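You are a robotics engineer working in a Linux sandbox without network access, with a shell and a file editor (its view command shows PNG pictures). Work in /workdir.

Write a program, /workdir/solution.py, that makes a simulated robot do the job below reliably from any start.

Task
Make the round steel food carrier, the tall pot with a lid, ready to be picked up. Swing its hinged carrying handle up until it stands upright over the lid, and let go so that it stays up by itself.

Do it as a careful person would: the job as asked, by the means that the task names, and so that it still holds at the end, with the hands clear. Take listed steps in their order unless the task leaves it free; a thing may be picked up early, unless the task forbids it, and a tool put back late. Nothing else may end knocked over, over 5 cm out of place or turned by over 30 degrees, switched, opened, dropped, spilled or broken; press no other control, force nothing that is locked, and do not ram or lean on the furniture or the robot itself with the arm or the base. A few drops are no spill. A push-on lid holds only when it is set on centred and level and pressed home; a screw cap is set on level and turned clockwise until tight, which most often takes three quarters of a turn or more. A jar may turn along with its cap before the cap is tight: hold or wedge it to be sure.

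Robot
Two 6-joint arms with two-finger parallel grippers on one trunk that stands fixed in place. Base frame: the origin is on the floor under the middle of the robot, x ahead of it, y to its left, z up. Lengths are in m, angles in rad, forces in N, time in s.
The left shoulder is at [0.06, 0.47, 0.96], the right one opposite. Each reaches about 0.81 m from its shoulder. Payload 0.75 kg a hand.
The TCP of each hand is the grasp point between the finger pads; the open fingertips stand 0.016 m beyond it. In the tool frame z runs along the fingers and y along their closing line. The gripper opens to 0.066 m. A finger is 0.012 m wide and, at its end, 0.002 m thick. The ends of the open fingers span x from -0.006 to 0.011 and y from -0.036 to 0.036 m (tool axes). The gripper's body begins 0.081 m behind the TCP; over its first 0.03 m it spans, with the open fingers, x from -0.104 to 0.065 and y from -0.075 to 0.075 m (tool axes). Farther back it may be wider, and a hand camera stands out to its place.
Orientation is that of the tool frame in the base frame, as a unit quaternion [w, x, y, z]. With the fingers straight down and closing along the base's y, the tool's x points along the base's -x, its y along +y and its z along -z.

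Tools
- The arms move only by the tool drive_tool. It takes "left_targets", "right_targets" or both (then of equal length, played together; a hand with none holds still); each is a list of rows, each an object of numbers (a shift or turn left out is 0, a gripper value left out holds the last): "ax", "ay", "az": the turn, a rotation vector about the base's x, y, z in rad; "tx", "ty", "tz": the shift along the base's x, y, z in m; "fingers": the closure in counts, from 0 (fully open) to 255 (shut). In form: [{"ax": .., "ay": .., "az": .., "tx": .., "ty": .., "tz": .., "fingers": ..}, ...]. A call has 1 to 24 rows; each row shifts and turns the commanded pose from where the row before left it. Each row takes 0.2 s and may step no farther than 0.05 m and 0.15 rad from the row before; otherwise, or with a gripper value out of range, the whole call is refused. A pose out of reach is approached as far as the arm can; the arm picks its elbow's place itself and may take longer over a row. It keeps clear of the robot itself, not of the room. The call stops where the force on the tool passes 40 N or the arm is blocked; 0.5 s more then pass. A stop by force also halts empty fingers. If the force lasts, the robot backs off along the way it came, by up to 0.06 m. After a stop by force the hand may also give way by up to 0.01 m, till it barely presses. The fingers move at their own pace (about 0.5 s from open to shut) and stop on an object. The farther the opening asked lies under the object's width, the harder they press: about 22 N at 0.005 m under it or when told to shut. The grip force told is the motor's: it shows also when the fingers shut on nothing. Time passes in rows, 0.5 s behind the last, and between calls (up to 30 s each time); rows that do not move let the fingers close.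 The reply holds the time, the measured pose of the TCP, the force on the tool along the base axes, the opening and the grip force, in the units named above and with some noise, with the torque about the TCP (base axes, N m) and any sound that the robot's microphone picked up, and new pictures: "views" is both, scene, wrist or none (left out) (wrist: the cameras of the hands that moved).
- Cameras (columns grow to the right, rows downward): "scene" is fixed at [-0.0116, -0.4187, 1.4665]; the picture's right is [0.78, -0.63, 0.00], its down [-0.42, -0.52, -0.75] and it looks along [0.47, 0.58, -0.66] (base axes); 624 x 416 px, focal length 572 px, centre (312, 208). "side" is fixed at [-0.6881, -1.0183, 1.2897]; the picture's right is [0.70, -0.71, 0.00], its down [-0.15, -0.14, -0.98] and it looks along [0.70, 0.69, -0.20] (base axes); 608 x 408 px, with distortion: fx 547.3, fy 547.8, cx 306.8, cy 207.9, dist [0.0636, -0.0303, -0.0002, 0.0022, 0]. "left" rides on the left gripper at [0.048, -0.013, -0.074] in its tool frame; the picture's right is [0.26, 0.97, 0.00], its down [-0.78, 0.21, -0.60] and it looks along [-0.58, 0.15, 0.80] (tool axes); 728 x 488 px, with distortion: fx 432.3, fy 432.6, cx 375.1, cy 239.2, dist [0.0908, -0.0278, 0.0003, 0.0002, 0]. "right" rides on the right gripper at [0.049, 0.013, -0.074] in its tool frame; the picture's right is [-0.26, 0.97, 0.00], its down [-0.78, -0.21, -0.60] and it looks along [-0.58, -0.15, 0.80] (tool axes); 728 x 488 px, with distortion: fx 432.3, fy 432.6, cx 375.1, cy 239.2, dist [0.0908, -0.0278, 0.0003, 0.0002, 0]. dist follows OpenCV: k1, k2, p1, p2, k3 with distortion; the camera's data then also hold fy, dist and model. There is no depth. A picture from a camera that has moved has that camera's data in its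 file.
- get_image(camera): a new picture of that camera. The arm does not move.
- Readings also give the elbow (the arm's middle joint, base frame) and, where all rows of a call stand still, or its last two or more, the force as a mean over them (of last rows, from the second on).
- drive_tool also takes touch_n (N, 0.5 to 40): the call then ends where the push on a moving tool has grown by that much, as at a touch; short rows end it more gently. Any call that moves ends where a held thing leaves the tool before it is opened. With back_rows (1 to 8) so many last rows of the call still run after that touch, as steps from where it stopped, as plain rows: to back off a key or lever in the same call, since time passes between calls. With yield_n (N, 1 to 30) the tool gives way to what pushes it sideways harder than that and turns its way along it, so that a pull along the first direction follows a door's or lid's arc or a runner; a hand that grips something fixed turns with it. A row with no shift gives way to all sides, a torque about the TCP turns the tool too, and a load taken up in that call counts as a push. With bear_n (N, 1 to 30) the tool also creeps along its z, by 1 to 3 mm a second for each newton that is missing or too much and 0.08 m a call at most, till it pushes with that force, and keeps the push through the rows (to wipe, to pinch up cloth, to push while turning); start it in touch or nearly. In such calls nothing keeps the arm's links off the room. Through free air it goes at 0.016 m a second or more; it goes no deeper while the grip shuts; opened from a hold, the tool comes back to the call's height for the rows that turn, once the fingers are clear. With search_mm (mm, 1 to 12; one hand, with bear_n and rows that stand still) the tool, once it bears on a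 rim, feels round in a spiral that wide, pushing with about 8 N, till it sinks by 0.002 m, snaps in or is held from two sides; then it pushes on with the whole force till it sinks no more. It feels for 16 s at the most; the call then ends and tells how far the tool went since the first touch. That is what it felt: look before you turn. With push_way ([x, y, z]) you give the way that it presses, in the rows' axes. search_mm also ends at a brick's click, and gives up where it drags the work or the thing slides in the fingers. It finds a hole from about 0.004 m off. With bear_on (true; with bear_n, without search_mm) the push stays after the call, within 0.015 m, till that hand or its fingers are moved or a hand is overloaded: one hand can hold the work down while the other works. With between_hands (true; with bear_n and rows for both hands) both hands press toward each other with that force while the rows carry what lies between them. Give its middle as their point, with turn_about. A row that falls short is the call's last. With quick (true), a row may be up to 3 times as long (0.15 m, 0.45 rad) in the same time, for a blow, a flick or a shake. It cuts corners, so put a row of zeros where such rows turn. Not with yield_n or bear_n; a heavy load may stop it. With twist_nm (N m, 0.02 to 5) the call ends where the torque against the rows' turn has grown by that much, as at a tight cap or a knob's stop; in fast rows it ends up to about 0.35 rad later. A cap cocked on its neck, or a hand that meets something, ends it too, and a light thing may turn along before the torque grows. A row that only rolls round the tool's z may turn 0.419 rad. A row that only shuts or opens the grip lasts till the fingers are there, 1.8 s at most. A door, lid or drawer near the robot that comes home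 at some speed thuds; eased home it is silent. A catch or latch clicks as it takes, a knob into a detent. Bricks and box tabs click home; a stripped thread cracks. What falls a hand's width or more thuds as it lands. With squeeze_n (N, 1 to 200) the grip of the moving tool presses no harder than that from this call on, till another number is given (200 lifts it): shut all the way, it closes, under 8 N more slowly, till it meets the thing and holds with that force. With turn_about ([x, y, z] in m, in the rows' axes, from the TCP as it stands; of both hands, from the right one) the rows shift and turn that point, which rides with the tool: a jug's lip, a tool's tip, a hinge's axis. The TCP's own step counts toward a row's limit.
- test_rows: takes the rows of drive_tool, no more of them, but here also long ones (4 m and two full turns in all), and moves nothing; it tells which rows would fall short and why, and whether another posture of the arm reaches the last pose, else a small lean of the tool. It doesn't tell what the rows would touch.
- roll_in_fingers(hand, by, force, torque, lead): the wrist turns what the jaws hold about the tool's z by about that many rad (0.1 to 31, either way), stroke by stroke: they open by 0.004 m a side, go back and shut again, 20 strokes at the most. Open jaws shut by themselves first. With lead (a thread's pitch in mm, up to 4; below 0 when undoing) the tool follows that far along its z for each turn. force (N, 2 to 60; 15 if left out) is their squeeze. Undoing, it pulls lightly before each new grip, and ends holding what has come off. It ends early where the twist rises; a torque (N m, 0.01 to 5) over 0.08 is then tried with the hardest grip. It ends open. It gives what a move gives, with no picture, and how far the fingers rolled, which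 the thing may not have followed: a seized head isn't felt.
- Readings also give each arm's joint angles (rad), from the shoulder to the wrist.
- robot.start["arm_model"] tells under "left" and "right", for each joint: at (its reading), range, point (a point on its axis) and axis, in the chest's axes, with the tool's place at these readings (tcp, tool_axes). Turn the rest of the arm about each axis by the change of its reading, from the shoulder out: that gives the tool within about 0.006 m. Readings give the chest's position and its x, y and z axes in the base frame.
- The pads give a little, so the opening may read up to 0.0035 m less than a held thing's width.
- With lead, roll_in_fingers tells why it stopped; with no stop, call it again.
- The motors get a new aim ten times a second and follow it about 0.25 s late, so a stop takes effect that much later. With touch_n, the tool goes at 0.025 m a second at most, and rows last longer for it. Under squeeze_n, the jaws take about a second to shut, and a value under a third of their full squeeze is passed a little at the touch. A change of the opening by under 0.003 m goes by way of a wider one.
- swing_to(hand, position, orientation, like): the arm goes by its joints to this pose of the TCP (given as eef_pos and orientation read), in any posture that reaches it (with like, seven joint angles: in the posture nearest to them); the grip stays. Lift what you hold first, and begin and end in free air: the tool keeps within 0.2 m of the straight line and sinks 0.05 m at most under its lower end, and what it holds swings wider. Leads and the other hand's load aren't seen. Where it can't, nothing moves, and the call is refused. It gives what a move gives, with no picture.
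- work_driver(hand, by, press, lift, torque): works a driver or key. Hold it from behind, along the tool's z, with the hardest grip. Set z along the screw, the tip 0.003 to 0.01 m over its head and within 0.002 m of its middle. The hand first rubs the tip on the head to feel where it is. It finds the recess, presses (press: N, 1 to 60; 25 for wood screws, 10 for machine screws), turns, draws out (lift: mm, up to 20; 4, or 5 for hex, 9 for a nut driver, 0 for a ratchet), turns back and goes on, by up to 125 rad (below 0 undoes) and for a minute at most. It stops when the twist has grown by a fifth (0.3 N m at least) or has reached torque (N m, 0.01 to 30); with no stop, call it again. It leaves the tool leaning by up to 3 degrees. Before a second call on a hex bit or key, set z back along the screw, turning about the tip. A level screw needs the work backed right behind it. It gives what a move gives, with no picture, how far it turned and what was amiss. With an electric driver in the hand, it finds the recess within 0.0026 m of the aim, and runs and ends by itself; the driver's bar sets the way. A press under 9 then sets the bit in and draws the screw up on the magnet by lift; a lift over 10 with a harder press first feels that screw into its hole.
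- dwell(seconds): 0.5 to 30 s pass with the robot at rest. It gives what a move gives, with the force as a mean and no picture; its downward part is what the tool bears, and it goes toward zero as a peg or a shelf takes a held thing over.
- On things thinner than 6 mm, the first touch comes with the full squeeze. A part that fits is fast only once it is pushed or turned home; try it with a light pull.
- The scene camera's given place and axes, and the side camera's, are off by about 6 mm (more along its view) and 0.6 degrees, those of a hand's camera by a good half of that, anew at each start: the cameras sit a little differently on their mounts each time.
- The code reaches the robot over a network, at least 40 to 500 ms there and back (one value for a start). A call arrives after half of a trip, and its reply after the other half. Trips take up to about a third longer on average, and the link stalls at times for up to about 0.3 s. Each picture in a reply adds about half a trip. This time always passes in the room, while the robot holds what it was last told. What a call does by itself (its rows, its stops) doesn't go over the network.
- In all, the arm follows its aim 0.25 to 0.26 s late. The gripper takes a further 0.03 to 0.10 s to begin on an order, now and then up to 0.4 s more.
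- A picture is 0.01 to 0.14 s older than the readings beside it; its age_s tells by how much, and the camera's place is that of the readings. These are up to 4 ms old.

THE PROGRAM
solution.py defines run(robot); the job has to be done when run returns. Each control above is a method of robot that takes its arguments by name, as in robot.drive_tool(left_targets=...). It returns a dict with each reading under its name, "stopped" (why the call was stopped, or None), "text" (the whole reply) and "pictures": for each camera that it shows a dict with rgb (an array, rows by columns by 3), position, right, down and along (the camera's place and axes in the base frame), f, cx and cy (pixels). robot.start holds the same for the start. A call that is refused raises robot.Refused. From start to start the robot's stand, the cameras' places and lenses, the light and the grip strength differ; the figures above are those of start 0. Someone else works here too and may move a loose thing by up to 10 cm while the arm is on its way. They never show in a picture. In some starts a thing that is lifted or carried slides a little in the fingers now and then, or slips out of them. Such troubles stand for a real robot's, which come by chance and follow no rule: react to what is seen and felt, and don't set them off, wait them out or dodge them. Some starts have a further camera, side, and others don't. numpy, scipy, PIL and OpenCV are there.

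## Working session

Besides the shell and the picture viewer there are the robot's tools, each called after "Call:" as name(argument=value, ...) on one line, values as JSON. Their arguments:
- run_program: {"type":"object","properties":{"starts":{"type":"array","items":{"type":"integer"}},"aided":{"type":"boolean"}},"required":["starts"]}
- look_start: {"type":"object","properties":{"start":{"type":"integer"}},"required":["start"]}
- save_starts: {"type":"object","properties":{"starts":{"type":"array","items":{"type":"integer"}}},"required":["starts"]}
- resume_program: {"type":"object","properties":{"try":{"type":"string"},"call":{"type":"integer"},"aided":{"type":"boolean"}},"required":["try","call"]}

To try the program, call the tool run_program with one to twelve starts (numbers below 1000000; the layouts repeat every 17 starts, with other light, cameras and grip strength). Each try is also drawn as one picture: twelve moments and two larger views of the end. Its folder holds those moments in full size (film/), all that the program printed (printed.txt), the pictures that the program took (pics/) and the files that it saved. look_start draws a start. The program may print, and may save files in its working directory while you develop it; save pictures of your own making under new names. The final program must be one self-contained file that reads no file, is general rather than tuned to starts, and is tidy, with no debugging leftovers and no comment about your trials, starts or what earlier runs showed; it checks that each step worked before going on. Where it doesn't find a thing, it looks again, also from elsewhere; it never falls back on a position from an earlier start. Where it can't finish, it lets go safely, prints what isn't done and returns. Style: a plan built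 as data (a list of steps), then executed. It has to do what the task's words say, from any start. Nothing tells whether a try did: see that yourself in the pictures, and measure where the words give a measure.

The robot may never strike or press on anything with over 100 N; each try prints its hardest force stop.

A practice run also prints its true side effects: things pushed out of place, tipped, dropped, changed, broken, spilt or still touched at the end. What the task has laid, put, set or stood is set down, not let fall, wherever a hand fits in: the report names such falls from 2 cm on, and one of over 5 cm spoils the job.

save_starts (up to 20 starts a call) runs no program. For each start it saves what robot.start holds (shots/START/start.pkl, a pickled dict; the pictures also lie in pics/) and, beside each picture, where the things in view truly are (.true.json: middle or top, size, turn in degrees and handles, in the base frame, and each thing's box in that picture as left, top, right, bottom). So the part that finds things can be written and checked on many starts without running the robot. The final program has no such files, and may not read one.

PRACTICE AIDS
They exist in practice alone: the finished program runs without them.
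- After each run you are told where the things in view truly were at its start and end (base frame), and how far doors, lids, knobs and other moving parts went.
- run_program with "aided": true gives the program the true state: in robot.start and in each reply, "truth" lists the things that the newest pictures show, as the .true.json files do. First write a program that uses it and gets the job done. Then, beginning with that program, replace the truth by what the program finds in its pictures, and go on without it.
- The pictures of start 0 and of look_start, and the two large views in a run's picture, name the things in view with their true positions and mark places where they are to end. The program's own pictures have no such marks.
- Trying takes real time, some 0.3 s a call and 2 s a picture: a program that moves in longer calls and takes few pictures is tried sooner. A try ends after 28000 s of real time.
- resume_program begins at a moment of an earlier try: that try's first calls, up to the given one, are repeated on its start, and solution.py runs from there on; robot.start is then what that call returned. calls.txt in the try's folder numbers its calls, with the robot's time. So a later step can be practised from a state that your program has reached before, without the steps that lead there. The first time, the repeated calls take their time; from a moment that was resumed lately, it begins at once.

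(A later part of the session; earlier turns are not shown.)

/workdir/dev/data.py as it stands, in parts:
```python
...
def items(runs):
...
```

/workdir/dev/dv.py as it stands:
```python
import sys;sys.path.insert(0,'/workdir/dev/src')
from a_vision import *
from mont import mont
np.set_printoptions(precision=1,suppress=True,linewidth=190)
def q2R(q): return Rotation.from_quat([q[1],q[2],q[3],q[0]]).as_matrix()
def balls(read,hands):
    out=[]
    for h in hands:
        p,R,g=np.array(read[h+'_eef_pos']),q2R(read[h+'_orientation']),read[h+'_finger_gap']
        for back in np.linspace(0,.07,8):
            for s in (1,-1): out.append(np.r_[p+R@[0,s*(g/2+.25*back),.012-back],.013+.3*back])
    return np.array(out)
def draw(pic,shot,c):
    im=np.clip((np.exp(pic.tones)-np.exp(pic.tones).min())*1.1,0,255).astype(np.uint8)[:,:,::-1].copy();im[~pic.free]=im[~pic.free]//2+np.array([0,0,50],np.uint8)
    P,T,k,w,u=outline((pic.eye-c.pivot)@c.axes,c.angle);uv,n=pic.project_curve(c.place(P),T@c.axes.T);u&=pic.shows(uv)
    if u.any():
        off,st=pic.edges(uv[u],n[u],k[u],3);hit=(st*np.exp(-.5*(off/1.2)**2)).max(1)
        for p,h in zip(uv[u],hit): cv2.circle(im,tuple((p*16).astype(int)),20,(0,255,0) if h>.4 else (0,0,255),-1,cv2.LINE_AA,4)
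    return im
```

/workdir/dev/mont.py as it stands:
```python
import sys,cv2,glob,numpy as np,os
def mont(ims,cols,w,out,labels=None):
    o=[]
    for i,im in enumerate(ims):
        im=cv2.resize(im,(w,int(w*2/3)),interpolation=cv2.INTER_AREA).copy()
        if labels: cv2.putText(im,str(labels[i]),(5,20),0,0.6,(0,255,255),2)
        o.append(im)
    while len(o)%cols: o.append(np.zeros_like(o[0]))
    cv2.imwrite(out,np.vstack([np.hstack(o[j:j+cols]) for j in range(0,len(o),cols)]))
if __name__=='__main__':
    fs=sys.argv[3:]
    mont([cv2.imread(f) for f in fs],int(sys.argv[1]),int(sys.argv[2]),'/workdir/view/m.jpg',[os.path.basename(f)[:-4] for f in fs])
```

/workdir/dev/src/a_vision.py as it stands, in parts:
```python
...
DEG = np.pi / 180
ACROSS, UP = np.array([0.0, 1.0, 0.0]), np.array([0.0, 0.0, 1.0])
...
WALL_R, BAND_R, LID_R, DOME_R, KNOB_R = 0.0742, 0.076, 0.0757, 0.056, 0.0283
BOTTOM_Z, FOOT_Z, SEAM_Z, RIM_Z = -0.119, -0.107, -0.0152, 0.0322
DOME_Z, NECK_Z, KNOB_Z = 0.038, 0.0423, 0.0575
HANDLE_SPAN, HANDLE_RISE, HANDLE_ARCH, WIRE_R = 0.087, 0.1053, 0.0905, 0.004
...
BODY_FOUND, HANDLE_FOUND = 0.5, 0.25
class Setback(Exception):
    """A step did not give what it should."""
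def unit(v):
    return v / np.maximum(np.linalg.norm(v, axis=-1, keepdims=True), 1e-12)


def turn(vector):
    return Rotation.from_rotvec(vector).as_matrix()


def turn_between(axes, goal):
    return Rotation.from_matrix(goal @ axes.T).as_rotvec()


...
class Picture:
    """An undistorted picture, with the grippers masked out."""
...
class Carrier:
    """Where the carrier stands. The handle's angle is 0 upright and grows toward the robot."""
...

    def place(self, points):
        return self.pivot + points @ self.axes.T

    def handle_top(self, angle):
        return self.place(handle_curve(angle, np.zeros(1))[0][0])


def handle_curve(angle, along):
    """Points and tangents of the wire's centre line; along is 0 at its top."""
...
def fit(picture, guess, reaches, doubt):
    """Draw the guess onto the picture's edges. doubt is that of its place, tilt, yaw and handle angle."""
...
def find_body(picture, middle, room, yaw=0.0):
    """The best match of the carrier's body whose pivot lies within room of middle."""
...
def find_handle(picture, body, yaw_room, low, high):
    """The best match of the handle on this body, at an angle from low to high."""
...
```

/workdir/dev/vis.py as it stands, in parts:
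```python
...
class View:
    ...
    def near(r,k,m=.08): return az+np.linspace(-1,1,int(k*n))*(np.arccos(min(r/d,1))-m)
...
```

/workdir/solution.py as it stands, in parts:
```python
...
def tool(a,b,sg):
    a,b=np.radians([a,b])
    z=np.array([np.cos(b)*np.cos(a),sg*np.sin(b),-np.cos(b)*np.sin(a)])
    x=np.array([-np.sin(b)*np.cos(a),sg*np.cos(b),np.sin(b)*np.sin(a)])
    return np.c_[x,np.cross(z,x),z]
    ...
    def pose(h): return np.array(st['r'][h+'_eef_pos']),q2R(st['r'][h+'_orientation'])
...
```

View /workdir/view/m.jpg

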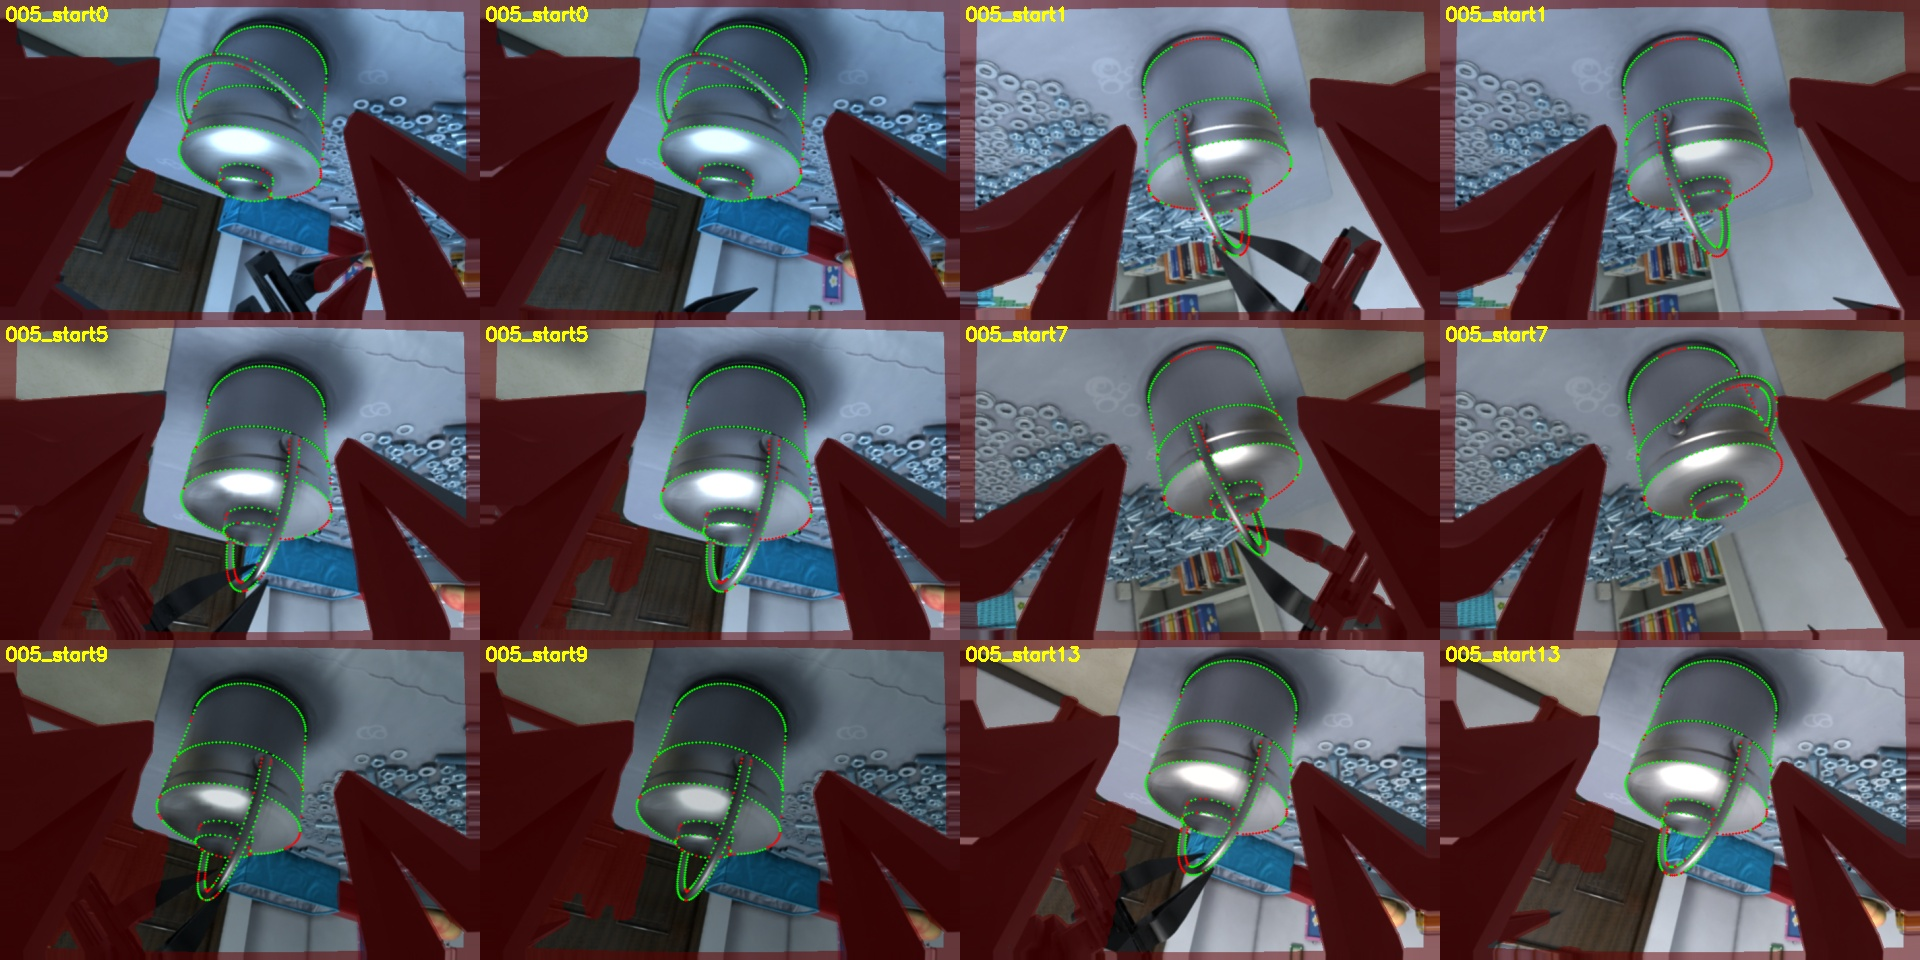

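```bash
cd /workdir/dev; cat > t6.py <<'E'
from dv import *;from data import *
I=items(RUNS)
for run in RUNS:
    X=[x for x in I if x['run']==run];w=[x for x in X if x['tag']=='shut'][0]['cam'];print(run,w)
    for x in [x for x in X if x['cam']==w and x['tag'] in('pre0.1','pre0.06','pre0.03','arc60','arc30','open','back')]:
        v=Picture(x['pic'],balls(x['read'],[w]));b=find_body(v,x['pivot'],(.03,.03,.03))
        f=find_handle(v,b,8*DEG,x['th']-5*DEG,x['th']+5*DEG)
        p,R=np.array(x['read'][w+'_eef_pos']),q2R(x['read'][w+'_orientation'])
        E=f.axes@turn(-x['yaw']*UP)
        print(f"  {x['tag']:8s} b {f.body_score:.2f} w {f.handle_score:.2f} dth {np.degrees(f.angle-x['th']):5.1f} tcp err",1000*(x['pivot']+E.T@(p-f.pivot)-p),'rot',np.degrees(Rotation.from_matrix(E).as_rotvec()))
print()
def solid(x,z): return np.hypot(x,0)<np.interp(z,[-.119,RIM_Z,RIM_Z+.002,DOME_Z+.002,NECK_Z+.001,KNOB_Z+.002,KNOB_Z+.0021],[.076,.076,.072,DOME_R,KNOB_R,KNOB_R,0])
for th in (114,105,95,85,75,65,55,45,35,25,15,0):
    a=np.radians(50-20*th/114);t=np.radians(th);z=np.array([np.cos(a),-np.sin(a)]);n=np.array([np.sin(a),np.cos(a)]);W=.1053*np.array([-np.sin(t),np.cos(t)])
    o=[]
    for off in (-.006,.012):
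        d=np.arange(0,.12,.001);P=W+d[:,None]*z+off*n;s=solid(*P.T);o.append(d[s.argmax()]*1000 if s.any() else 120)
    print(th,o,'radial factor',round(float(-z@W/.1053),2))
E
python t6.py; python - <<'E'
import pickle,numpy as np,json
for k in range(17):
    s=pickle.load(open(f'/workdir/shots/{k}/start.pkl','rb'));print(k,s['left_eef_pos'],s['right_eef_pos'])
print(s.keys());print(s['arm_model']['right']['range']);print({k:v for k,v in s['pictures']['left'].items() if k!='rgb'})
E
```

```text
005_start0 right
  pre0.1   b 0.74 w 0.56 dth  -1.1 tcp err [-1.4 11.5 -0.8] rot [ 2.5  0.9 -4.4]
  pre0.06  b 0.61 w 0.45 dth  -2.2 tcp err [ 4.2 10.  -4.4] rot [ 3.2  0.7 -3.4]
  pre0.03  b 0.64 w 0.41 dth  -1.9 tcp err [ 2.4  7.5 -4.2] rot [ 3.1  1.2 -4.6]
  arc60    b 0.55 w 0.53 dth   2.3 tcp err [ 2.4  3.4 -1.3] rot [ 2.6  0.4 -6.6]
  arc30    b 0.58 w 0.01 dth  -1.0 tcp err [36.2 -1.  -5.2] rot [ 0.4 -2.2 -1.3]
  open     b 0.03 w 0.00 dth  -5.0 tcp err [ -9.3 -17.2  18.8] rot [-0.3 -2.8 -3.2]
  back     b 0.20 w 0.00 dth  -5.0 tcp err [ 7.3 -8.1 12.9] rot [ 0.3 -0.3 -3.3]
005_start1 left
  pre0.1   b 0.71 w 0.53 dth  -1.1 tcp err [ -1.8 -13.7  -0.6] rot [-1.1 -0.5 -0.7]
  pre0.06  b 0.74 w 0.50 dth  -1.3 tcp err [ -1.4 -13.1  -0.9] rot [-1.1 -0.7 -1.1]
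  pre0.03  b 0.63 w 0.39 dth  -1.8 tcp err [ 2.5 -5.8 -2.9] rot [-1.6 -0.6  0.8]
  arc60    b 0.41 w 0.33 dth  -2.7 tcp err [ 3.4  2.4 -0.8] rot [-1.2 -1.6  6.8]
  arc30    b 0.60 w 0.37 dth  -0.1 tcp err [ 2.5 -4.8 -2.6] rot [-0.9  0.7  1.3]
  open     b 0.53 w 0.51 dth   0.9 tcp err [ 1.4 -5.  -3.3] rot [-1.8  2.   0.9]
  back     b 0.68 w 0.72 dth   0.2 tcp err [ 4.8 -5.4 -3.7] rot [-1.   0.7  0.1]
005_start5 right
  pre0.1   b 0.77 w 0.61 dth  -1.1 tcp err [-3.7 14.2 -1.9] rot [ 0.9 -0.4 -1.1]
  pre0.06  b 0.60 w 0.21 dth   5.4 tcp err [ 6.1 -7.3 -2.9] rot [ 0.9 -3.3 -9.1]
  pre0.03  b 0.66 w 0.50 dth  -1.9 tcp err [ 0.3  8.9 -4.7] rot [ 1.5 -0.1 -1.5]
  arc60    b 0.53 w 0.37 dth  -2.1 tcp err [ 2.3  9.3 -0.5] rot [ 0.7 -1.3 -2.1]
  arc30    b 0.39 w 0.23 dth  -1.0 tcp err [-3.1  7.  11. ] rot [ 1.3 -0.6 -6.9]
  open     b 0.50 w 0.56 dth   0.0 tcp err [ 2.2  7.  -0.9] rot [ 0.8  2.1 -1.4]
  back     b 0.68 w 0.70 dth  -0.0 tcp err [ 4.2  8.7 -1.4] rot [ 0.7  1.5 -0.9]
005_start7 left
  pre0.1   b 0.70 w 0.39 dth   0.1 tcp err [ -9.5 -18.6  11.8] rot [-2.5  1.9 -0.2]
  pre0.06  b 0.74 w 0.36 dth  -1.4 tcp err [ -9.7 -16.8  11.5] rot [-2.9  2.  -0.5]
  pre0.03  b 0.58 w 0.14 dth  -1.0 tcp err [  5.6 -17.8   7.3] rot [-2.6 -2.1 -3.7]
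  arc60    b 0.51 w 0.15 dth  -1.7 tcp err [-4.2  5.2  6.3] rot [-2.7  1.2  8.5]
  arc30    b 0.59 w 0.03 dth  -4.7 tcp err [20.1 23.8 28.8] rot [ 1.7 -5.1 15.6]
  open     b 0.49 w 0.51 dth   0.1 tcp err [-7.3 -6.   1.6] rot [-4.6  1.4  2.5]
  back     b 0.62 w 0.58 dth   0.3 tcp err [-1.8 -0.6  1. ] rot [-3.5  0.9  5.3]
005_start9 right
  pre0.1   b 0.73 w 0.54 dth  -1.3 tcp err [-9.5  7.   8.9] rot [1.4 1.5 1.9]
  pre0.06  b 0.60 w 0.14 dth  -3.5 tcp err [ 14.3 -20.3   3.9] rot [ 2.4 -2.8 -7.4]
  pre0.03  b 0.65 w 0.40 dth   0.4 tcp err [-2.7 -2.5  4.9] rot [2.1 1.  0.5]
  arc60    b 0.63 w 0.36 dth  -2.1 tcp err [-2.5 -6.5  3.5] rot [ 2.  -1.1 -1.5]
  arc30    b 0.72 w 0.47 dth  -0.2 tcp err [-7.7 -5.4 -0.7] rot [ 2.6  0.3 -0.5]
  open     b 0.51 w 0.52 dth  -0.2 tcp err [-9.8 -4.  -2.6] rot [ 3.  -0.2 -0.3]
  back     b 0.74 w 0.71 dth   0.0 tcp err [-7.4 -2.8 -4.3] rot [ 2.9 -0.4  0.4]
005_start13 right
  pre0.1   b 0.61 w 0.33 dth  -0.3 tcp err [ 23.9 -11.6 -11.2] rot [ 1.4 -1.8 -2.7]
  pre0.06  b 0.70 w 0.43 dth  -0.8 tcp err [ 15.6  -6.5 -10.1] rot [ 1.2 -0.6 -1.7]
  pre0.03  b 0.71 w 0.35 dth  -0.5 tcp err [16.3 -9.5 -9.5] rot [ 1.2 -1.1 -3.1]
  arc60    b 0.49 w 0.07 dth  -1.7 tcp err [17.8  1.6 -7.9] rot [-0.4 -3.2 -0.9]
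  arc30    b 0.48 w 0.29 dth   2.1 tcp err [ 9.2  3.7 -4.2] rot [ 0.2  0.4 -0.7]
  open     b 0.46 w 0.65 dth  -0.1 tcp err [17.3  1.1 -2.3] rot [-1.1  0.9 -0.8]
  back     b 0.69 w 0.66 dth  -0.1 tcp err [19.9  3.5 -5.4] rot [-0.8  0.1 -0.9]

114 [np.float64(27.0), np.float64(17.0)] radial factor 0.59
105 [np.float64(34.0), np.float64(23.0)] radial factor 0.69
95 [np.float64(39.0), np.float64(27.0)] radial factor 0.78
85 [np.float64(40.0), np.float64(27.0)] radial factor 0.87
75 [np.float64(37.0), np.float64(24.0)] radial factor 0.93
65 [np.float64(30.0), np.float64(29.0)] radial factor 0.97
55 [np.float64(31.0), np.float64(44.0)] radial factor 1.0
45 [np.float64(44.0), np.float64(52.00000000000001)] radial factor 1.0
35 [np.float64(51.00000000000001), np.float64(52.00000000000001)] radial factor 0.98
25 [np.float64(45.0), np.float64(62.0)] radial factor 0.94
15 [np.float64(52.00000000000001), np.float64(94.0)] radial factor 0.89
0 [np.float64(79.0), 120] radial factor 0.77
0 [0.3432, 0.088, 1.0391] [0.299, -0.1897, 1.1206]
1 [0.3076, 0.1769, 1.1001] [0.3272, -0.1347, 1.0393]
2 [0.3185, 0.1547, 1.0392] [0.3272, -0.1356, 1.04]
3 [0.3461, 0.0778, 1.0389] [0.3827, -0.2237, 1.0405]
4 [0.2941, 0.1988, 1.1452] [0.341, -0.094, 1.0388]
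5 [0.3118, 0.1691, 1.0604] [0.2759, -0.0887, 1.0664]
6 [0.2693, 0.1088, 1.0837] [0.351, -0.2276, 1.0686]
7 [0.3072, 0.1769, 1.0698] [0.2812, -0.0712, 1.0759]
8 [0.3345, 0.1158, 1.039] [0.3187, -0.1542, 1.0397]
9 [0.2774, 0.0862, 1.1046] [0.3165, -0.1588, 1.0758]
10 [0.3211, 0.1494, 1.0401] [0.3316, -0.1249, 1.0395]
11 [0.3671, 0.2014, 1.0394] [0.3107, -0.1701, 1.1021]
12 [0.3115, 0.169, 1.089] [0.3261, -0.1377, 1.0399]
13 [0.3345, 0.1159, 1.0386] [0.2759, -0.0906, 1.0984]
14 [0.3363, 0.112, 1.0398] [0.2756, -0.0886, 1.1043]
15 [0.3325, 0.1222, 1.0393] [0.3292, -0.1294, 1.0394]
16 [0.2644, 0.1194, 1.084] [0.3259, -0.1394, 1.0401]
dict_keys(['stopped', 'text', 'time_s', 'left_eef_pos', 'left_orientation', 'left_force', 'left_torque', 'left_finger_gap', 'left_grasp_force', 'left_joint angles', 'left_elbow', 'right_eef_pos', 'right_orientation', 'right_force', 'right_torque', 'right_finger_gap', 'right_grasp_force', 'right_joint angles', 'right_elbow', 'chest position', 'chest axes', 'pictures', 'arm_model'])
[[-3.05433, 3.05433], [-1.81514, 1.22173], [0.0, 0.0], [0.03491, 3.10669], [-3.05433, 3.05433], [-1.8326, 2.19911], [-3.05433, 3.05433]]
{'position': array([0.2169, 0.1056, 1.1581]), 'right': array([-0.2553,  0.9668,  0.0114]), 'down': array([0.78  , 0.199 , 0.5933]), 'along': array([ 0.5713,  0.1604, -0.805 ]), 'f': 432.3, 'cx': 375.1, 'cy': 239.2, 'fy': 432.6, 'dist': array([ 0.0908, -0.0278,  0.0003,  0.0002,  0.    ]), 'model': 'radial', 'age_s': 0.03}
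```

```bash
cd /workdir/dev; python - <<'E'
import re
s=open('src/a_vision.py').read()
s=s.replace('''    def place(self, points):
        return self.pivot + points @ self.axes.T

    def handle_top(self, angle):
        return self.place(handle_curve(angle, np.zeros(1))[0][0])
''','''    @property
    def yaw(self):
        return np.arctan2(-self.axes[0, 1], self.axes[1, 1])

    def place(self, points):
        return self.pivot + points @ self.axes.T

    def handle_top(self, angle):
        return self.place(handle_curve(angle, np.zeros(1))[0][0])

    def levelled(self, about):
        """The carrier stands level: take its seen tilt out as an error of the hand's reading."""
        axes = turn(self.yaw * UP)
        return Carrier(about + axes @ self.axes.T @ (self.pivot - about), axes, self.angle)
''')
s+='''

def recognise(picture, near, room, yaw_room):
    """The carrier and its handle, within room and yaw_room of near; None if they don't show."""
    body = find_body(picture, near.pivot, room, near.yaw)
    if body.body_score < BODY_FOUND:
        return None
    carrier = find_handle(picture, body, yaw_room, -120 * DEG, 120 * DEG)
    return carrier if carrier.handle_score >= HANDLE_FOUND else None


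def refine(picture, known):
    """The carrier in a close-up, given its pose from a little farther off; None if it isn't there."""
    shifts = np.vstack([np.zeros(3), 0.005 * np.eye(3), -0.005 * np.eye(3)])
    fits = [fit(picture, Carrier(known.pivot + shift, known.axes, known.angle), (14, 10, 6, 4),
                (0.008, 0.012, 0.015, 0.01)) for shift in shifts]
    best = max(fits, key=lambda carrier: carrier.body_score + carrier.handle_score)
    return best if best.body_score >= 0.8 * BODY_FOUND and best.handle_score >= HANDLE_FOUND else None
'''
open('src/a_vision.py','w').write(s)
E
cat > src/b_job.py <<'E'


# ---------------------------------------------------------------- moving

FULL_GAP, TIP_REACH = 0.066, 0.016

# A joint comes to rest SAG behind its aim, and a further PLAY behind it in the way it last went.
SAG = np.array([0.0, -0.018, -0.0065, -0.003, 0.0, -0.001])
PLAY = np.array([0.004, 0.018, 0.011, 0.007, 0.005, 0.006])


def twist(pose, goal):
    return np.r_[goal[0] - pose[0], turn_between(pose[1], goal[1])]


def twisted(pose, change):
    return pose[0] + change[:3], turn(change[3:]) @ pose[1]


class Arm:
    """One arm. A pose is the TCP's position and the tool's axes."""

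    def __init__(self, robot, name):
        self.robot, self.name = robot, name
        self.inward = 1 if name == "right" else -1
        self.read(robot.start)
        self.rest_joints = self.joints
        self.command, self.heading = self.pose, np.zeros(6)
        camera = robot.start["pictures"][name]
        self.camera_place = (camera["position"] - self.pose[0]) @ self.pose[1]
        self.camera_way = camera["along"] @ self.pose[1]

    def read(self, reply):
        self.pose = (np.array(reply[f"{self.name}_eef_pos"]),
                     Rotation.from_quat(np.roll(reply[f"{self.name}_orientation"], -1)).as_matrix())
        self.joints = list(reply[f"{self.name}_joint angles"])
        self.gap = reply[f"{self.name}_finger_gap"]

    def take(self, reply):
        self.read(reply)
        if reply["stopped"]:
            self.command, self.heading = self.pose, np.zeros(6)
            raise Setback(f"the {self.name} arm was stopped: {reply['stopped']}")

    def drive(self, rows, **options):
        self.take(self.robot.drive_tool(**{f"{self.name}_targets": rows}, **options))

    def rows_to(self, goal, pace):
        change = twist(self.command, goal)
        count = int(min(max(np.linalg.norm(change[:3]) / pace, np.linalg.norm(change[3:]) / (3 * pace)), 18)) + 1
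        self.command = goal
        return [dict(zip(("tx", "ty", "tz", "ax", "ay", "az"), (change / count).tolist()))] * count

    def glide(self, goal):
        """Go straight through free air."""
        self.drive(self.rows_to(goal, 0.03))
        self.heading = np.zeros(6)

    def swing(self, goal, like):
        """Go through free air by the joints, into the posture nearest to like."""
        orientation = np.roll(Rotation.from_matrix(goal[1]).as_quat(), 1)
        reply = self.robot.swing_to(hand=self.name, position=goal[0].tolist(),
                                    orientation=orientation.tolist(), like=like)
        self.command, self.heading = goal, np.zeros(6)
        self.take(reply)

    def steer(self, goal, pace=0.006):
        """Go exactly: take up each joint's play first, and keep its aim that much ahead on the way."""
        jacobian = self.jacobian()
        undo = np.linalg.solve(jacobian.T @ jacobian + 1e-5 * np.eye(6), jacobian.T)
        move, lead = undo @ twist(self.pose, goal), undo @ twist(self.pose, self.command)
        heading = np.where(abs(move) > 0.003, np.sign(move), self.heading)
        usual = SAG + PLAY * heading
        lead = np.where(heading == self.heading, np.clip(lead, usual - PLAY - 0.005, usual + PLAY + 0.005),
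                        SAG + 0.9 * PLAY * heading)
        self.heading = heading
        rows = self.rows_to(twisted(self.pose, jacobian @ lead), 0.04)
        rows += self.rows_to(twisted(goal, jacobian @ lead), pace)
        self.drive(rows + [{"tx": 0.0}] * 2)
        if np.linalg.norm(goal[0] - self.pose[0]) > 0.03:
            raise Setback(f"the {self.name} hand fell short of its aim")

    def grip(self, gap):
        self.drive([{"fingers": round(255 * (1 - gap / FULL_GAP))}], squeeze_n=8)

    def jacobian(self):
        """How the tool shifts and turns with each joint."""
        model = self.robot.start["arm_model"][self.name]
        axes, origin = np.array(self.robot.start["chest axes"]).T, np.array(self.robot.start["chest position"])
        columns = []
        for point, axis, at, joint in zip(model["point"], model["axis"], model["at"], self.joints):
            if np.any(axis):
                point, axis = origin + axes @ point, unit(axes @ axis)
                columns.append(np.r_[np.cross(axis, self.pose[0] - point), axis])
                step = turn(axis * (joint - at))
                axes, origin = step @ axes, point + step @ (origin - point)
        return np.array(columns).T

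    def viewpoint(self, target, bearing, dip, distance):
        """The pose from which the camera looks at target, turned inward by bearing and down by dip."""
        frame = turn(self.inward * bearing * UP) @ turn(dip * ACROSS)
        side = unit(ACROSS - self.camera_way * self.camera_way[1])
        axes = frame @ np.array([self.camera_way, side, np.cross(self.camera_way, side)])
        return target - distance * frame[:, 0] - axes @ self.camera_place, axes

    def fingers(self):
        """Balls (centre and radius) that cover the two fingers."""
        return [np.r_[self.pose[0] + self.pose[1] @ [0, side * (self.gap / 2 + back / 4), 0.012 - back],
                      0.013 + 0.3 * back] for back in np.linspace(0, 0.07, 8) for side in (1, -1)]


# ---------------------------------------------------------------- the job

SEARCH_SPOTS = [(0.5, 0.0, 0.85), (0.5, 0.2, 0.85), (0.5, -0.2, 0.85), (0.65, 0.0, 0.85), (0.35, 0.0, 0.85)]
SEARCH_STANCE = (50 * DEG, 45 * DEG, 0.40)
WATCH_STANCES = [(70 * DEG, 30 * DEG, 0.32), (62 * DEG, 42 * DEG, 0.32), (76 * DEG, 36 * DEG, 0.36)]
WORK_POSTURE = [1.2, 0.3, 0.0, 2.0, 1.9, -0.7, 0.4]
LEAN = 15 * DEG
ENTRY_GAP, LOOSE_GAP, RELEASE_GAP = 0.024, 0.014, 0.04
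AIMED_WITHIN, UPRIGHT_WITHIN = 1 * DEG, 4 * DEG
ATTEMPTS = 6


class Job:
    def __init__(self, robot):
        self.robot = robot
        self.arms = [Arm(robot, "left"), Arm(robot, "right")]
        self.worker = self.watcher = None
        self.seen = None        # the carrier as the watching hand last saw it
        self.close = None       # the carrier as the working hand last saw it
        self.arc = None         # the carrier that the working hand's path is planned on
        self.led = None         # the handle angle that the working hand stands at, while it is near the handle
        self.extra_depth = 0.0
        self.stance = 0

    def look(self, arm):
        shot = self.robot.get_image(camera=arm.name)["pictures"][arm.name]
        return Picture(shot, np.vstack([each.fingers() for each in self.arms]))

    def watch(self, settled=True):
        """The handle's angle as the watching hand sees it, from another stance if need be."""
        for _ in WATCH_STANCES:
            seen = recognise(self.look(self.watcher), self.seen, (0.12, 0.12, 0.03), 10 * DEG)
            if seen:
                moved = np.linalg.norm(seen.pivot - self.seen.pivot)
                self.seen = seen
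                if moved > (0.012 if settled else 0.045):
                    raise Setback("the carrier has moved")
                return seen.angle
            self.stance, settled = (self.stance + 1) % len(WATCH_STANCES), False
            self.watcher.glide(self.watcher.viewpoint(self.seen.pivot, *WATCH_STANCES[self.stance]))
        raise Setback("the carrier is out of sight")

    def hand_axes(self, angle):
        """The fingers point ahead and down, the steeper the higher the handle, and close across the wire."""
        pitch = np.interp(angle, [0, 115 * DEG], [50 * DEG, 30 * DEG])
        inward = self.worker.inward
        lean = inward * np.clip(LEAN - inward * self.arc.yaw, -LEAN, 2 * LEAN)
        frame = self.arc.axes @ turn(pitch * ACROSS) @ turn(lean * UP)
        return np.c_[inward * frame[:, 1], inward * frame[:, 2], frame[:, 0]]

    def hand_pose(self, angle, depth=None, gap=2 * WIRE_R):
        """The pose with the handle's top on the lower finger, depth behind the fingertips."""
        if depth is None:
            depth = self.extra_depth + np.interp(angle / DEG, [35, 60, 85, 110], [0.023, 0.016, 0.015, 0.012])
        axes = self.hand_axes(angle)
        offset = [0, self.worker.inward * (gap / 2 - WIRE_R), depth - TIP_REACH]
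        return self.arc.handle_top(angle) + axes @ offset, axes

    def lead(self, goal, gap):
        """Move the hand along the handle's arc to this angle."""
        for angle in np.linspace(self.led, goal, int(abs(goal - self.led) / (9 * DEG)) + 2)[1:]:
            self.worker.steer(self.hand_pose(angle, gap=gap))
            self.led = angle

    def follow(self):
        """Check that the handle has come along, and shift the arc so that it matches the hand."""
        angle = self.watch()
        if abs(angle - self.led) > 20 * DEG:
            self.extra_depth += 0.003
            raise Setback("the handle has not followed the fingers")
        position, axes = self.hand_pose(angle, gap=LOOSE_GAP)
        self.arc.pivot = self.arc.pivot + axes[:, 1] * (axes[:, 1] @ (self.worker.pose[0] - position))
        self.led = angle

    def pinches_wire(self):
        self.worker.grip(0.0)
        return self.worker.gap > 0.003

    # The plan's steps. Each raises Setback where it has not worked.

    def find_carrier(self):
        for spot in map(np.array, SEARCH_SPOTS):
            placed = []
            for arm in self.arms:
                try:
                    arm.swing(arm.viewpoint(spot, *SEARCH_STANCE), arm.rest_joints)
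                    placed.append(arm)
                except self.robot.Refused:
                    continue
            for arm in placed:
                self.seen = recognise(self.look(arm), Carrier(spot), (0.2, 0.2, 0.075), 50 * DEG)
                if self.seen:
                    self.worker, self.watcher = self.arms if self.seen.pivot[1] > 0 else self.arms[::-1]
                    return
        raise Setback("the carrier was not found")

    def post_watcher(self):
        self.watcher.glide(self.watcher.viewpoint(self.seen.pivot, *WATCH_STANCES[self.stance]))
        if self.watch(settled=False) < -UPRIGHT_WITHIN:
            raise Setback("the handle lies on the far side, out of reach")

    def face_handle(self):
        self.arc = self.seen.levelled(self.seen.pivot)
        above = self.arc.place(np.array([-0.17, -0.06 * self.worker.inward, 0.19]))
        self.worker.swing((above, self.hand_axes(0)), WORK_POSTURE)
        axes = self.hand_axes(self.seen.angle)
        camera = self.arc.place(-0.02 * UP) - 0.29 * axes @ self.worker.camera_way
        self.worker.glide((camera - axes @ self.worker.camera_place, axes))
        self.watch()
        self.close = recognise(self.look(self.worker), self.arc, (0.04, 0.04, 0.03), 12 * DEG)
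        if not self.close or abs(self.close.angle - self.seen.angle) > 6 * DEG:
            raise Setback("the working hand does not see the handle")
        self.arc = self.close.levelled(self.worker.pose[0])

    def draw_near(self, distance, aside):
        self.led = self.seen.angle
        position, axes = self.hand_pose(self.led, -distance)
        self.worker.steer((position + aside * axes[:, 0], axes), pace=0.012)
        self.watch()
        self.close = refine(self.look(self.worker), self.close)
        if not self.close:
            raise Setback("the handle is not where it was")
        self.arc = self.close.levelled(self.worker.pose[0])
        self.led = self.close.angle

    def pinch_handle(self):
        self.worker.grip(ENTRY_GAP)
        for depth in (-0.012, 0.002, None):
            self.worker.steer(self.hand_pose(self.led, depth))
        if not self.pinches_wire():
            self.extra_depth += 0.003
            raise Setback("the fingers missed the handle")
        self.watch()

    def lift_pinched(self, goal):
        self.lead(min(goal, self.led), 2 * WIRE_R)
        if self.worker.gap < 0.003:
            self.extra_depth += 0.003
            raise Setback("the handle slipped out")

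    def loosen_grip(self):
        self.worker.grip(LOOSE_GAP)
        self.follow()

    def lift_loose(self, goal):
        self.lead(min(goal, self.led), LOOSE_GAP)
        self.follow()

    def set_upright(self):
        for _ in range(10):
            if abs(self.led) <= AIMED_WITHIN:
                return
            self.lead(0.2 * self.led, LOOSE_GAP)
            self.follow()
        if abs(self.led) > UPRIGHT_WITHIN / 2:
            raise Setback("the handle would not come upright")

    def let_go(self):
        self.worker.grip(LOOSE_GAP + 0.006)
        if abs(self.watch()) > UPRIGHT_WITHIN:
            raise Setback("the handle does not stand by itself")
        self.withdraw()

    def confirm(self):
        before = self.watch()
        self.robot.dwell(seconds=2)
        after = self.watch()
        if abs(after) > UPRIGHT_WITHIN or abs(after - before) > DEG:
            raise Setback("the handle has not stayed upright")

    def withdraw(self):
        """Draw the fingers straight back off the wire."""
        self.worker.grip(RELEASE_GAP if self.led < 45 * DEG else ENTRY_GAP)
        for depth in (0.008, -0.008, -0.03, -0.11):
            self.worker.steer(self.hand_pose(self.led, depth), pace=0.006 if depth > -0.05 else 0.02)
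        self.led = None
        self.worker.grip(FULL_GAP)


PLAN = [
    ("find the carrier", Job.find_carrier, ()),
    ("post the watching hand", Job.post_watcher, ()),
    ("face the handle", Job.face_handle, ()),
    ("draw near the handle", Job.draw_near, (0.06, 0.04)),
    ("line up with the handle", Job.draw_near, (0.03, 0.0)),
    ("pinch the handle", Job.pinch_handle, ()),
    ("lift the handle off the pot's side", Job.lift_pinched, (85 * DEG,)),
    ("loosen the grip", Job.loosen_grip, ()),
    ("swing the handle to 60 degrees", Job.lift_loose, (60 * DEG,)),
    ("swing the handle to 35 degrees", Job.lift_loose, (35 * DEG,)),
    ("swing the handle to 15 degrees", Job.lift_loose, (15 * DEG,)),
    ("set the handle upright", Job.set_upright, ()),
    ("let go", Job.let_go, ()),
    ("confirm that the handle stays up", Job.confirm, ()),
]


def run(robot):
    job = Job(robot)
    for what, step, arguments in PLAN:
        try:
            step(job, *arguments)
        except (Setback, robot.Refused) as trouble:
            print(f"Could not {what}: {trouble}")
            return
    print("The handle stands upright by itself.")
E
cat > src/z_debug.py <<'E'


# ======== development logging only
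import pickle as _pk, time as _tm
np.set_printoptions(precision=1,suppress=True,linewidth=200)
_run=run;_LOG=[];_S={'T':None,'step':''}
class _Proxy:
    def __init__(s,r): s._r=r;s.start=r.start;s.Refused=r.Refused
    def __getattr__(s,n):
        f=getattr(s._r,n)
        def g(**kw):
            r=f(**kw);t=r.get('truth');t=t.get('things',t) if isinstance(t,dict) else t
            for x in t or []:
                if x['name']=='food carrier handle': _S['T']=x
            _LOG.append(dict(step=_S['step'],call=n,kw=kw,reply=r,T=_S['T'] if t else None));return r
        return g
def _tr():
    T=_S['T'];return '' if T is None else f"| true {T['now']:.1f} {np.array(T['pivot'])*1000}"
def _c(c): return 'None' if c is None else f"p {c.pivot*1000} r {np.degrees(Rotation.from_matrix(c.axes).as_rotvec())} th {c.angle/DEG:.1f} b {c.body_score:.2f} w {c.handle_score:.2f}"
def _wrap(name):
    f=globals()[name]
    def g(*a,**k):
        c=f(*a,**k);print('   ',name[:3],_LOG[-1]['kw'].get('camera','?')[0],_c(c),_tr());_LOG[-1]['fit']=None if c is None else vars(c).copy();return c
    globals()[name]=g
_wrap('recognise');_wrap('refine')
_steer=Arm.steer
def _st(s,goal,*a,**k):
    p0=s.pose;h=s.heading
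    try: _steer(s,goal,*a,**k)
    finally:
        e=twist(goal,s.pose);_LOG[-1]['goal']=goal;_LOG[-1]['command']=s.command
        print('    steer',f"{np.linalg.norm(goal[0]-p0[0])*1000:.0f}",'err(tool)',e[:3]@goal[1]*1000,f"{np.degrees(np.linalg.norm(e[3:])):.1f}",''.join('-0+'[int(x)+1] for x in s.heading),f"q5 {s.joints[5]:.2f} gap {s.gap*1000:.1f}")
Arm.steer=_st
_grip=Arm.grip
def _gr(s,g): _grip(s,g);print('    grip',g,s.gap)
Arm.grip=_gr
def _step(what,f):
    def g(*a):
        _S['step']=what;print('#',len(_LOG),what);return f(*a)
    return g
PLAN=[(w,_step(w,f),a) for w,f,a in PLAN]
def run(robot):
    try: _run(_Proxy(robot))
    finally: _pk.dump((robot.start,_LOG),open('log.pkl','wb'));print('calls',len(_LOG),_tr());print('\n'*1400)
E
cat > build.sh <<'E'
#!/bin/bash
cd /workdir/dev/src
if [ "$1" = final ]; then cat a_vision.py b_job.py > ../../solution.py; else cat a_vision.py b_job.py $EXTRA z_debug.py > ../../solution.py; fi
python -m py_compile ../../solution.py && rm -rf ../../__pycache__
E
chmod +x build.sh; ./build.sh; cd /workdir; python - <<'E'
import pickle,numpy as np,sys
sys.path.insert(0,'dev');import solution as S,kin
class R: start=pickle.load(open('shots/0/start.pkl','rb'))
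j=S.Job(R)
for a in j.arms:
    j.worker=a;j.arc=S.Carrier(np.array([.5,0,.87]))
    print(abs(j.hand_axes(0)-kin.tool(50,15,a.inward)).max())
    q=np.array([1.2,.3,0,2,1.9,-.7,.4]);m=R.start['arm_model'][a.name];p,Rm,_=kin.fk(m,q);a.pose=(p,Rm);a.joints=q;J=a.jacobian()
    dq=np.random.randn(6)*.002;q2=q.copy();q2[kin.idx]+=dq;print(1000*(J@dq),1000*S.twist(a.pose,kin.fk(m,q2)[:2]))
    p,A=a.viewpoint(np.array([.5,0,.82]),*S.SEARCH_STANCE);print(p*1000,A@a.camera_way*10,A[:,1]*10,np.linalg.det(A))
E
rm -rf __pycache__
```

```text
2.220446049250313e-16
[ 0.2  0.3  1.5 -2.1 -0.8  1.6] [ 0.2  0.3  1.5 -2.1 -0.8  1.6]
[ 356.7  169.9 1036.8] [ 4.5 -5.4 -7.1] [ 8.3  5.5 -1.1] 0.9999026697667677
2.220446049250313e-16
[ 0.6 -0.1  1.6  3.8 -0.9 -3.6] [ 0.6 -0.1  1.6  3.8 -0.9 -3.6]
[ 357.1 -170.2 1036.8] [ 4.5  5.4 -7.1] [-8.3  5.5  1.1] 0.9999733299833763
```

```bash
cd /workdir/dev; sed -i 's/self.camera_way = camera\["along"\] @ self.pose\[1\]/self.camera_way = unit(camera["along"] @ self.pose[1])/' src/b_job.py; ./build.sh
```

```text
(no output)
```

Call:
run_program(starts=[7], aided=true)

```text
start 7: the program ran to its end; ended at 99 s after 56 calls; force stops 0; side effects: none; picture: runs/006_start7/film.png
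truly, at the start (base frame, m): food carrier handle middle [0.471, 0.05, 0.843], turned to 114.0 degrees (shut 114.0, open 0.0); food carrier lid middle [0.53, 0.05, 0.907], turned -90.0 degrees; steel food carrier middle [0.53, 0.05, 0.818], turned -90.0 degrees
truly, at the end (base frame, m): food carrier handle middle [0.53, 0.047, 0.934], turned to 0.6 degrees (shut 114.0, open 0.0); food carrier lid middle [0.531, 0.047, 0.907], turned -91.0 degrees; steel food carrier middle [0.531, 0.047, 0.818], turned -91.0 degrees; washer middle [0.678, -0.05, 0.755], turned -54.0 degrees; washer middle [0.676, -0.048, 0.753], turned -67.0 degrees; washer middle [0.677, -0.047, 0.751], turned -84.0 degrees; hex nut middle [0.686, -0.028, 0.756], turned -35.0 degrees; washer middle [0.696, -0.063, 0.751], turned -45.0 degrees; washer middle [0.676, -0.008, 0.751], turned -47.0 degrees; washer middle [0.708, -0.105, 0.751], turned -44.0 degrees; washer middle [0.707, -0.082, 0.753], turned -87.0 degrees; washer middle [0.687, -0.027, 0.751], turned -37.0 degrees; washer middle [0.68, -0.004, 0.755], turned -87.0 degrees; washer middle [0.712, -0.105, 0.753], turned -46.0 degrees; washer middle [0.678, -0.002, 0.753], turned -49.0 degrees; washer middle [0.718, -0.126, 0.755], turned -68.0 degrees
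truly, parts that move: food carrier handle turns from 114 (shut) to 0 (open) degrees: 114 at the start, 0.6 to 114 on the way, 0.6 at the end
   steer 9 err(tool) [-0.   1.5 -0.5] 0.3 -+-+-- q5 -0.65 gap 13.5
    rec r p [522.8  50.9 867. ] r [ 0.1 -2.4  2.7] th 3.1 b 0.67 w 0.40 | true 3.5 [531.  47. 869.]
    steer 5 err(tool) [-0.3  0.   0.3] 0.5 -+-+-- q5 -0.67 gap 13.5
    rec r p [522.8  50.9 867.1] r [ 0.1 -2.4  2.6] th 0.6 b 0.67 w 0.42 | true 0.9 [531.  47. 869.]
# 45 let go
    grip 0.02 0.0197
    rec r p [523.   51.1 866.8] r [ 0.1 -2.3  2.6] th 0.3 b 0.67 w 0.42 | true 0.6 [531.  47. 869.]
    grip 0.04 0.0406
    steer 16 err(tool) [-2.   5.1  6.8] 0.8 +-+--+ q5 -0.67 gap 40.6
    steer 23 err(tool) [ 1.1 -0.   0.3] 0.4 +-+--+ q5 -0.69 gap 40.6
    steer 22 err(tool) [ 0.5 -2.5 -0.2] 0.1 +-+--+ q5 -0.70 gap 40.6
    steer 80 err(tool) [ 2.7 -4.6 -2.7] 0.4 +-+--+ q5 -0.82 gap 40.6
    grip 0.066 0.0658
# 53 confirm that the handle stays up
    rec r p [522.9  50.8 867.2] r [ 0.2 -2.4  2.5] th 0.3 b 0.68 w 0.38 | true 0.6 [531.  47. 869.]
    rec r p [522.8  50.7 867.3] r [ 0.2 -2.4  2.5] th 0.3 b 0.68 w 0.36 | true 0.6 [531.  47. 869.]
The handle stands upright by itself.
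calls 56 | true 0.6 [531.  47. 869.]
```

```bash
cd /workdir; grep -v '^$' runs/006_start7/printed.txt | cut -c1-150
```

```text
# 0 find the carrier
    rec l p [532.   57.2 862.3] r [-0.8  2.2  0.1] th 114.1 b 0.71 w 0.48 | true 114.0 [530.  50. 869.]
# 3 post the watching hand
    rec r p [521.9  54.  867.4] r [ 0.3 -2.4  3.1] th 114.3 b 0.66 w 0.62 | true 114.0 [530.  50. 869.]
# 5 face the handle
    rec r p [522.1  53.6 867.3] r [ 0.3 -2.4  3. ] th 114.4 b 0.67 w 0.62 | true 114.0 [530.  50. 869.]
    rec l p [530.3  54.3 850.6] r [-2.9  1.6  1.9] th 112.6 b 0.61 w 0.49 | true 114.0 [530.  50. 869.]
# 9 draw near the handle
    steer 114 err(tool) [ 1.  -0.   0.6] 0.7 -0+-++ q5 -0.77 gap 66.0
    rec r p [522.3  53.6 867.2] r [ 0.2 -2.4  3. ] th 114.3 b 0.68 w 0.59 | true 114.0 [530.  50. 869.]
    ref l p [536.5  66.4 850.8] r [-2.6  1.9  1.7] th 112.8 b 0.68 w 0.37 | true 114.0 [530.  50. 869.]
# 12 line up with the handle
    steer 58 err(tool) [ 0.3 -0.7  0.3] 0.5 -++-++ q5 -0.73 gap 66.0
    rec r p [522.4  53.6 867.1] r [ 0.2 -2.4  3.2] th 114.3 b 0.68 w 0.62 | true 114.0 [530.  50. 869.]
    ref l p [539.4  68.2 854.6] r [-2.7  1.8  1.2] th 112.9 b 0.70 w 0.39 | true 114.0 [530.  50. 869.]
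# 15 pinch the handle
    grip 0.024 0.0243
    steer 17 err(tool) [ 2.6 -3.6 -0.8] 0.8 -+--+- q5 -0.71 gap 24.3
    steer 15 err(tool) [-1.3  0.4  0.2] 0.3 -+--+- q5 -0.68 gap 24.3
    steer 10 err(tool) [ 1.  -0.  -0.3] 0.3 -+--+- q5 -0.67 gap 24.3
    grip 0.0 0.0054
    rec r p [521.9  53.2 867.3] r [ 0.3 -2.4  1.8] th 114.5 b 0.67 w 0.40 | true 114.0 [530.  50. 869.]
# 21 lift the handle off the pot's side
    steer 12 err(tool) [-2.4  1.5  2.4] 0.7 +-+++- q5 -0.66 gap 5.4
    steer 16 err(tool) [-1.7  2.3  1.2] 0.5 +-+++- q5 -0.62 gap 5.4
    steer 15 err(tool) [-0.8  2.3 -1. ] 0.5 +-+++- q5 -0.60 gap 5.6
    steer 14 err(tool) [2.7 2.3 1.3] 0.4 ---++- q5 -0.56 gap 5.6
# 25 loosen the grip
    grip 0.014 0.0139
    rec r p [521.9  51.3 866.9] r [ 0.3 -2.3 -4.4] th 90.9 b 0.67 w 0.55 | true 89.8 [530.  47. 869.]
# 27 swing the handle to 60 degrees
    steer 13 err(tool) [0.4 1.4 0.8] 0.4 ---++- q5 -0.56 gap 13.9
    steer 16 err(tool) [-0.3  0.   0.6] 0.4 ---++- q5 -0.53 gap 13.4
    steer 14 err(tool) [ 1.5 -0.   0.6] 0.3 ---++- q5 -0.52 gap 13.5
    steer 14 err(tool) [-0.7 -1.2  0.1] 0.4 ---++- q5 -0.50 gap 13.5
    rec r p [523.   51.3 866.8] r [ 0.1 -2.3  4. ] th 59.1 b 0.71 w 0.39 | true 59.3 [531.  47. 869.]
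# 32 swing the handle to 35 degrees
    steer 15 err(tool) [ 0.9 -0.4 -0.3] 0.3 ---++- q5 -0.50 gap 13.5
    steer 15 err(tool) [-1.5  1.3  0.3] 0.4 -+-+-- q5 -0.51 gap 13.5
    steer 16 err(tool) [1.3 0.  1. ] 0.1 -+-+-- q5 -0.53 gap 13.5
    rec r p [522.8  51.2 867. ] r [ 0.1 -2.3  3.5] th 35.4 b 0.69 w 0.44 | true 35.4 [531.  47. 869.]
# 36 swing the handle to 15 degrees
    steer 12 err(tool) [ 0.8  0.2 -0.3] 0.2 -+-+-- q5 -0.54 gap 13.5
    steer 13 err(tool) [-0.1  0.  -0.5] 0.5 -+-+-- q5 -0.57 gap 13.5
    steer 13 err(tool) [-0.1  0.3  1.1] 0.1 -+-+-- q5 -0.60 gap 13.5
    rec r p [522.8  51.4 866.7] r [ 0.  -2.3  2.8] th 14.1 b 0.67 w 0.44 | true 14.4 [531.  47. 869.]
# 40 set the handle upright
    steer 10 err(tool) [ 0.2 -0.7  0.9] 0.1 -+-+-- q5 -0.63 gap 13.5
    steer 9 err(tool) [-0.   1.5 -0.5] 0.3 -+-+-- q5 -0.65 gap 13.5
    rec r p [522.8  50.9 867. ] r [ 0.1 -2.4  2.7] th 3.1 b 0.67 w 0.40 | true 3.5 [531.  47. 869.]
    steer 5 err(tool) [-0.3  0.   0.3] 0.5 -+-+-- q5 -0.67 gap 13.5
    rec r p [522.8  50.9 867.1] r [ 0.1 -2.4  2.6] th 0.6 b 0.67 w 0.42 | true 0.9 [531.  47. 869.]
# 45 let go
    grip 0.02 0.0197
    rec r p [523.   51.1 866.8] r [ 0.1 -2.3  2.6] th 0.3 b 0.67 w 0.42 | true 0.6 [531.  47. 869.]
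    grip 0.04 0.0406
    steer 16 err(tool) [-2.   5.1  6.8] 0.8 +-+--+ q5 -0.67 gap 40.6
    steer 23 err(tool) [ 1.1 -0.   0.3] 0.4 +-+--+ q5 -0.69 gap 40.6
    steer 22 err(tool) [ 0.5 -2.5 -0.2] 0.1 +-+--+ q5 -0.70 gap 40.6
    steer 80 err(tool) [ 2.7 -4.6 -2.7] 0.4 +-+--+ q5 -0.82 gap 40.6
    grip 0.066 0.0658
# 53 confirm that the handle stays up
    rec r p [522.9  50.8 867.2] r [ 0.2 -2.4  2.5] th 0.3 b 0.68 w 0.38 | true 0.6 [531.  47. 869.]
    rec r p [522.8  50.7 867.3] r [ 0.2 -2.4  2.5] th 0.3 b 0.68 w 0.36 | true 0.6 [531.  47. 869.]
The handle stands upright by itself.
calls 56 | true 0.6 [531.  47. 869.]
```

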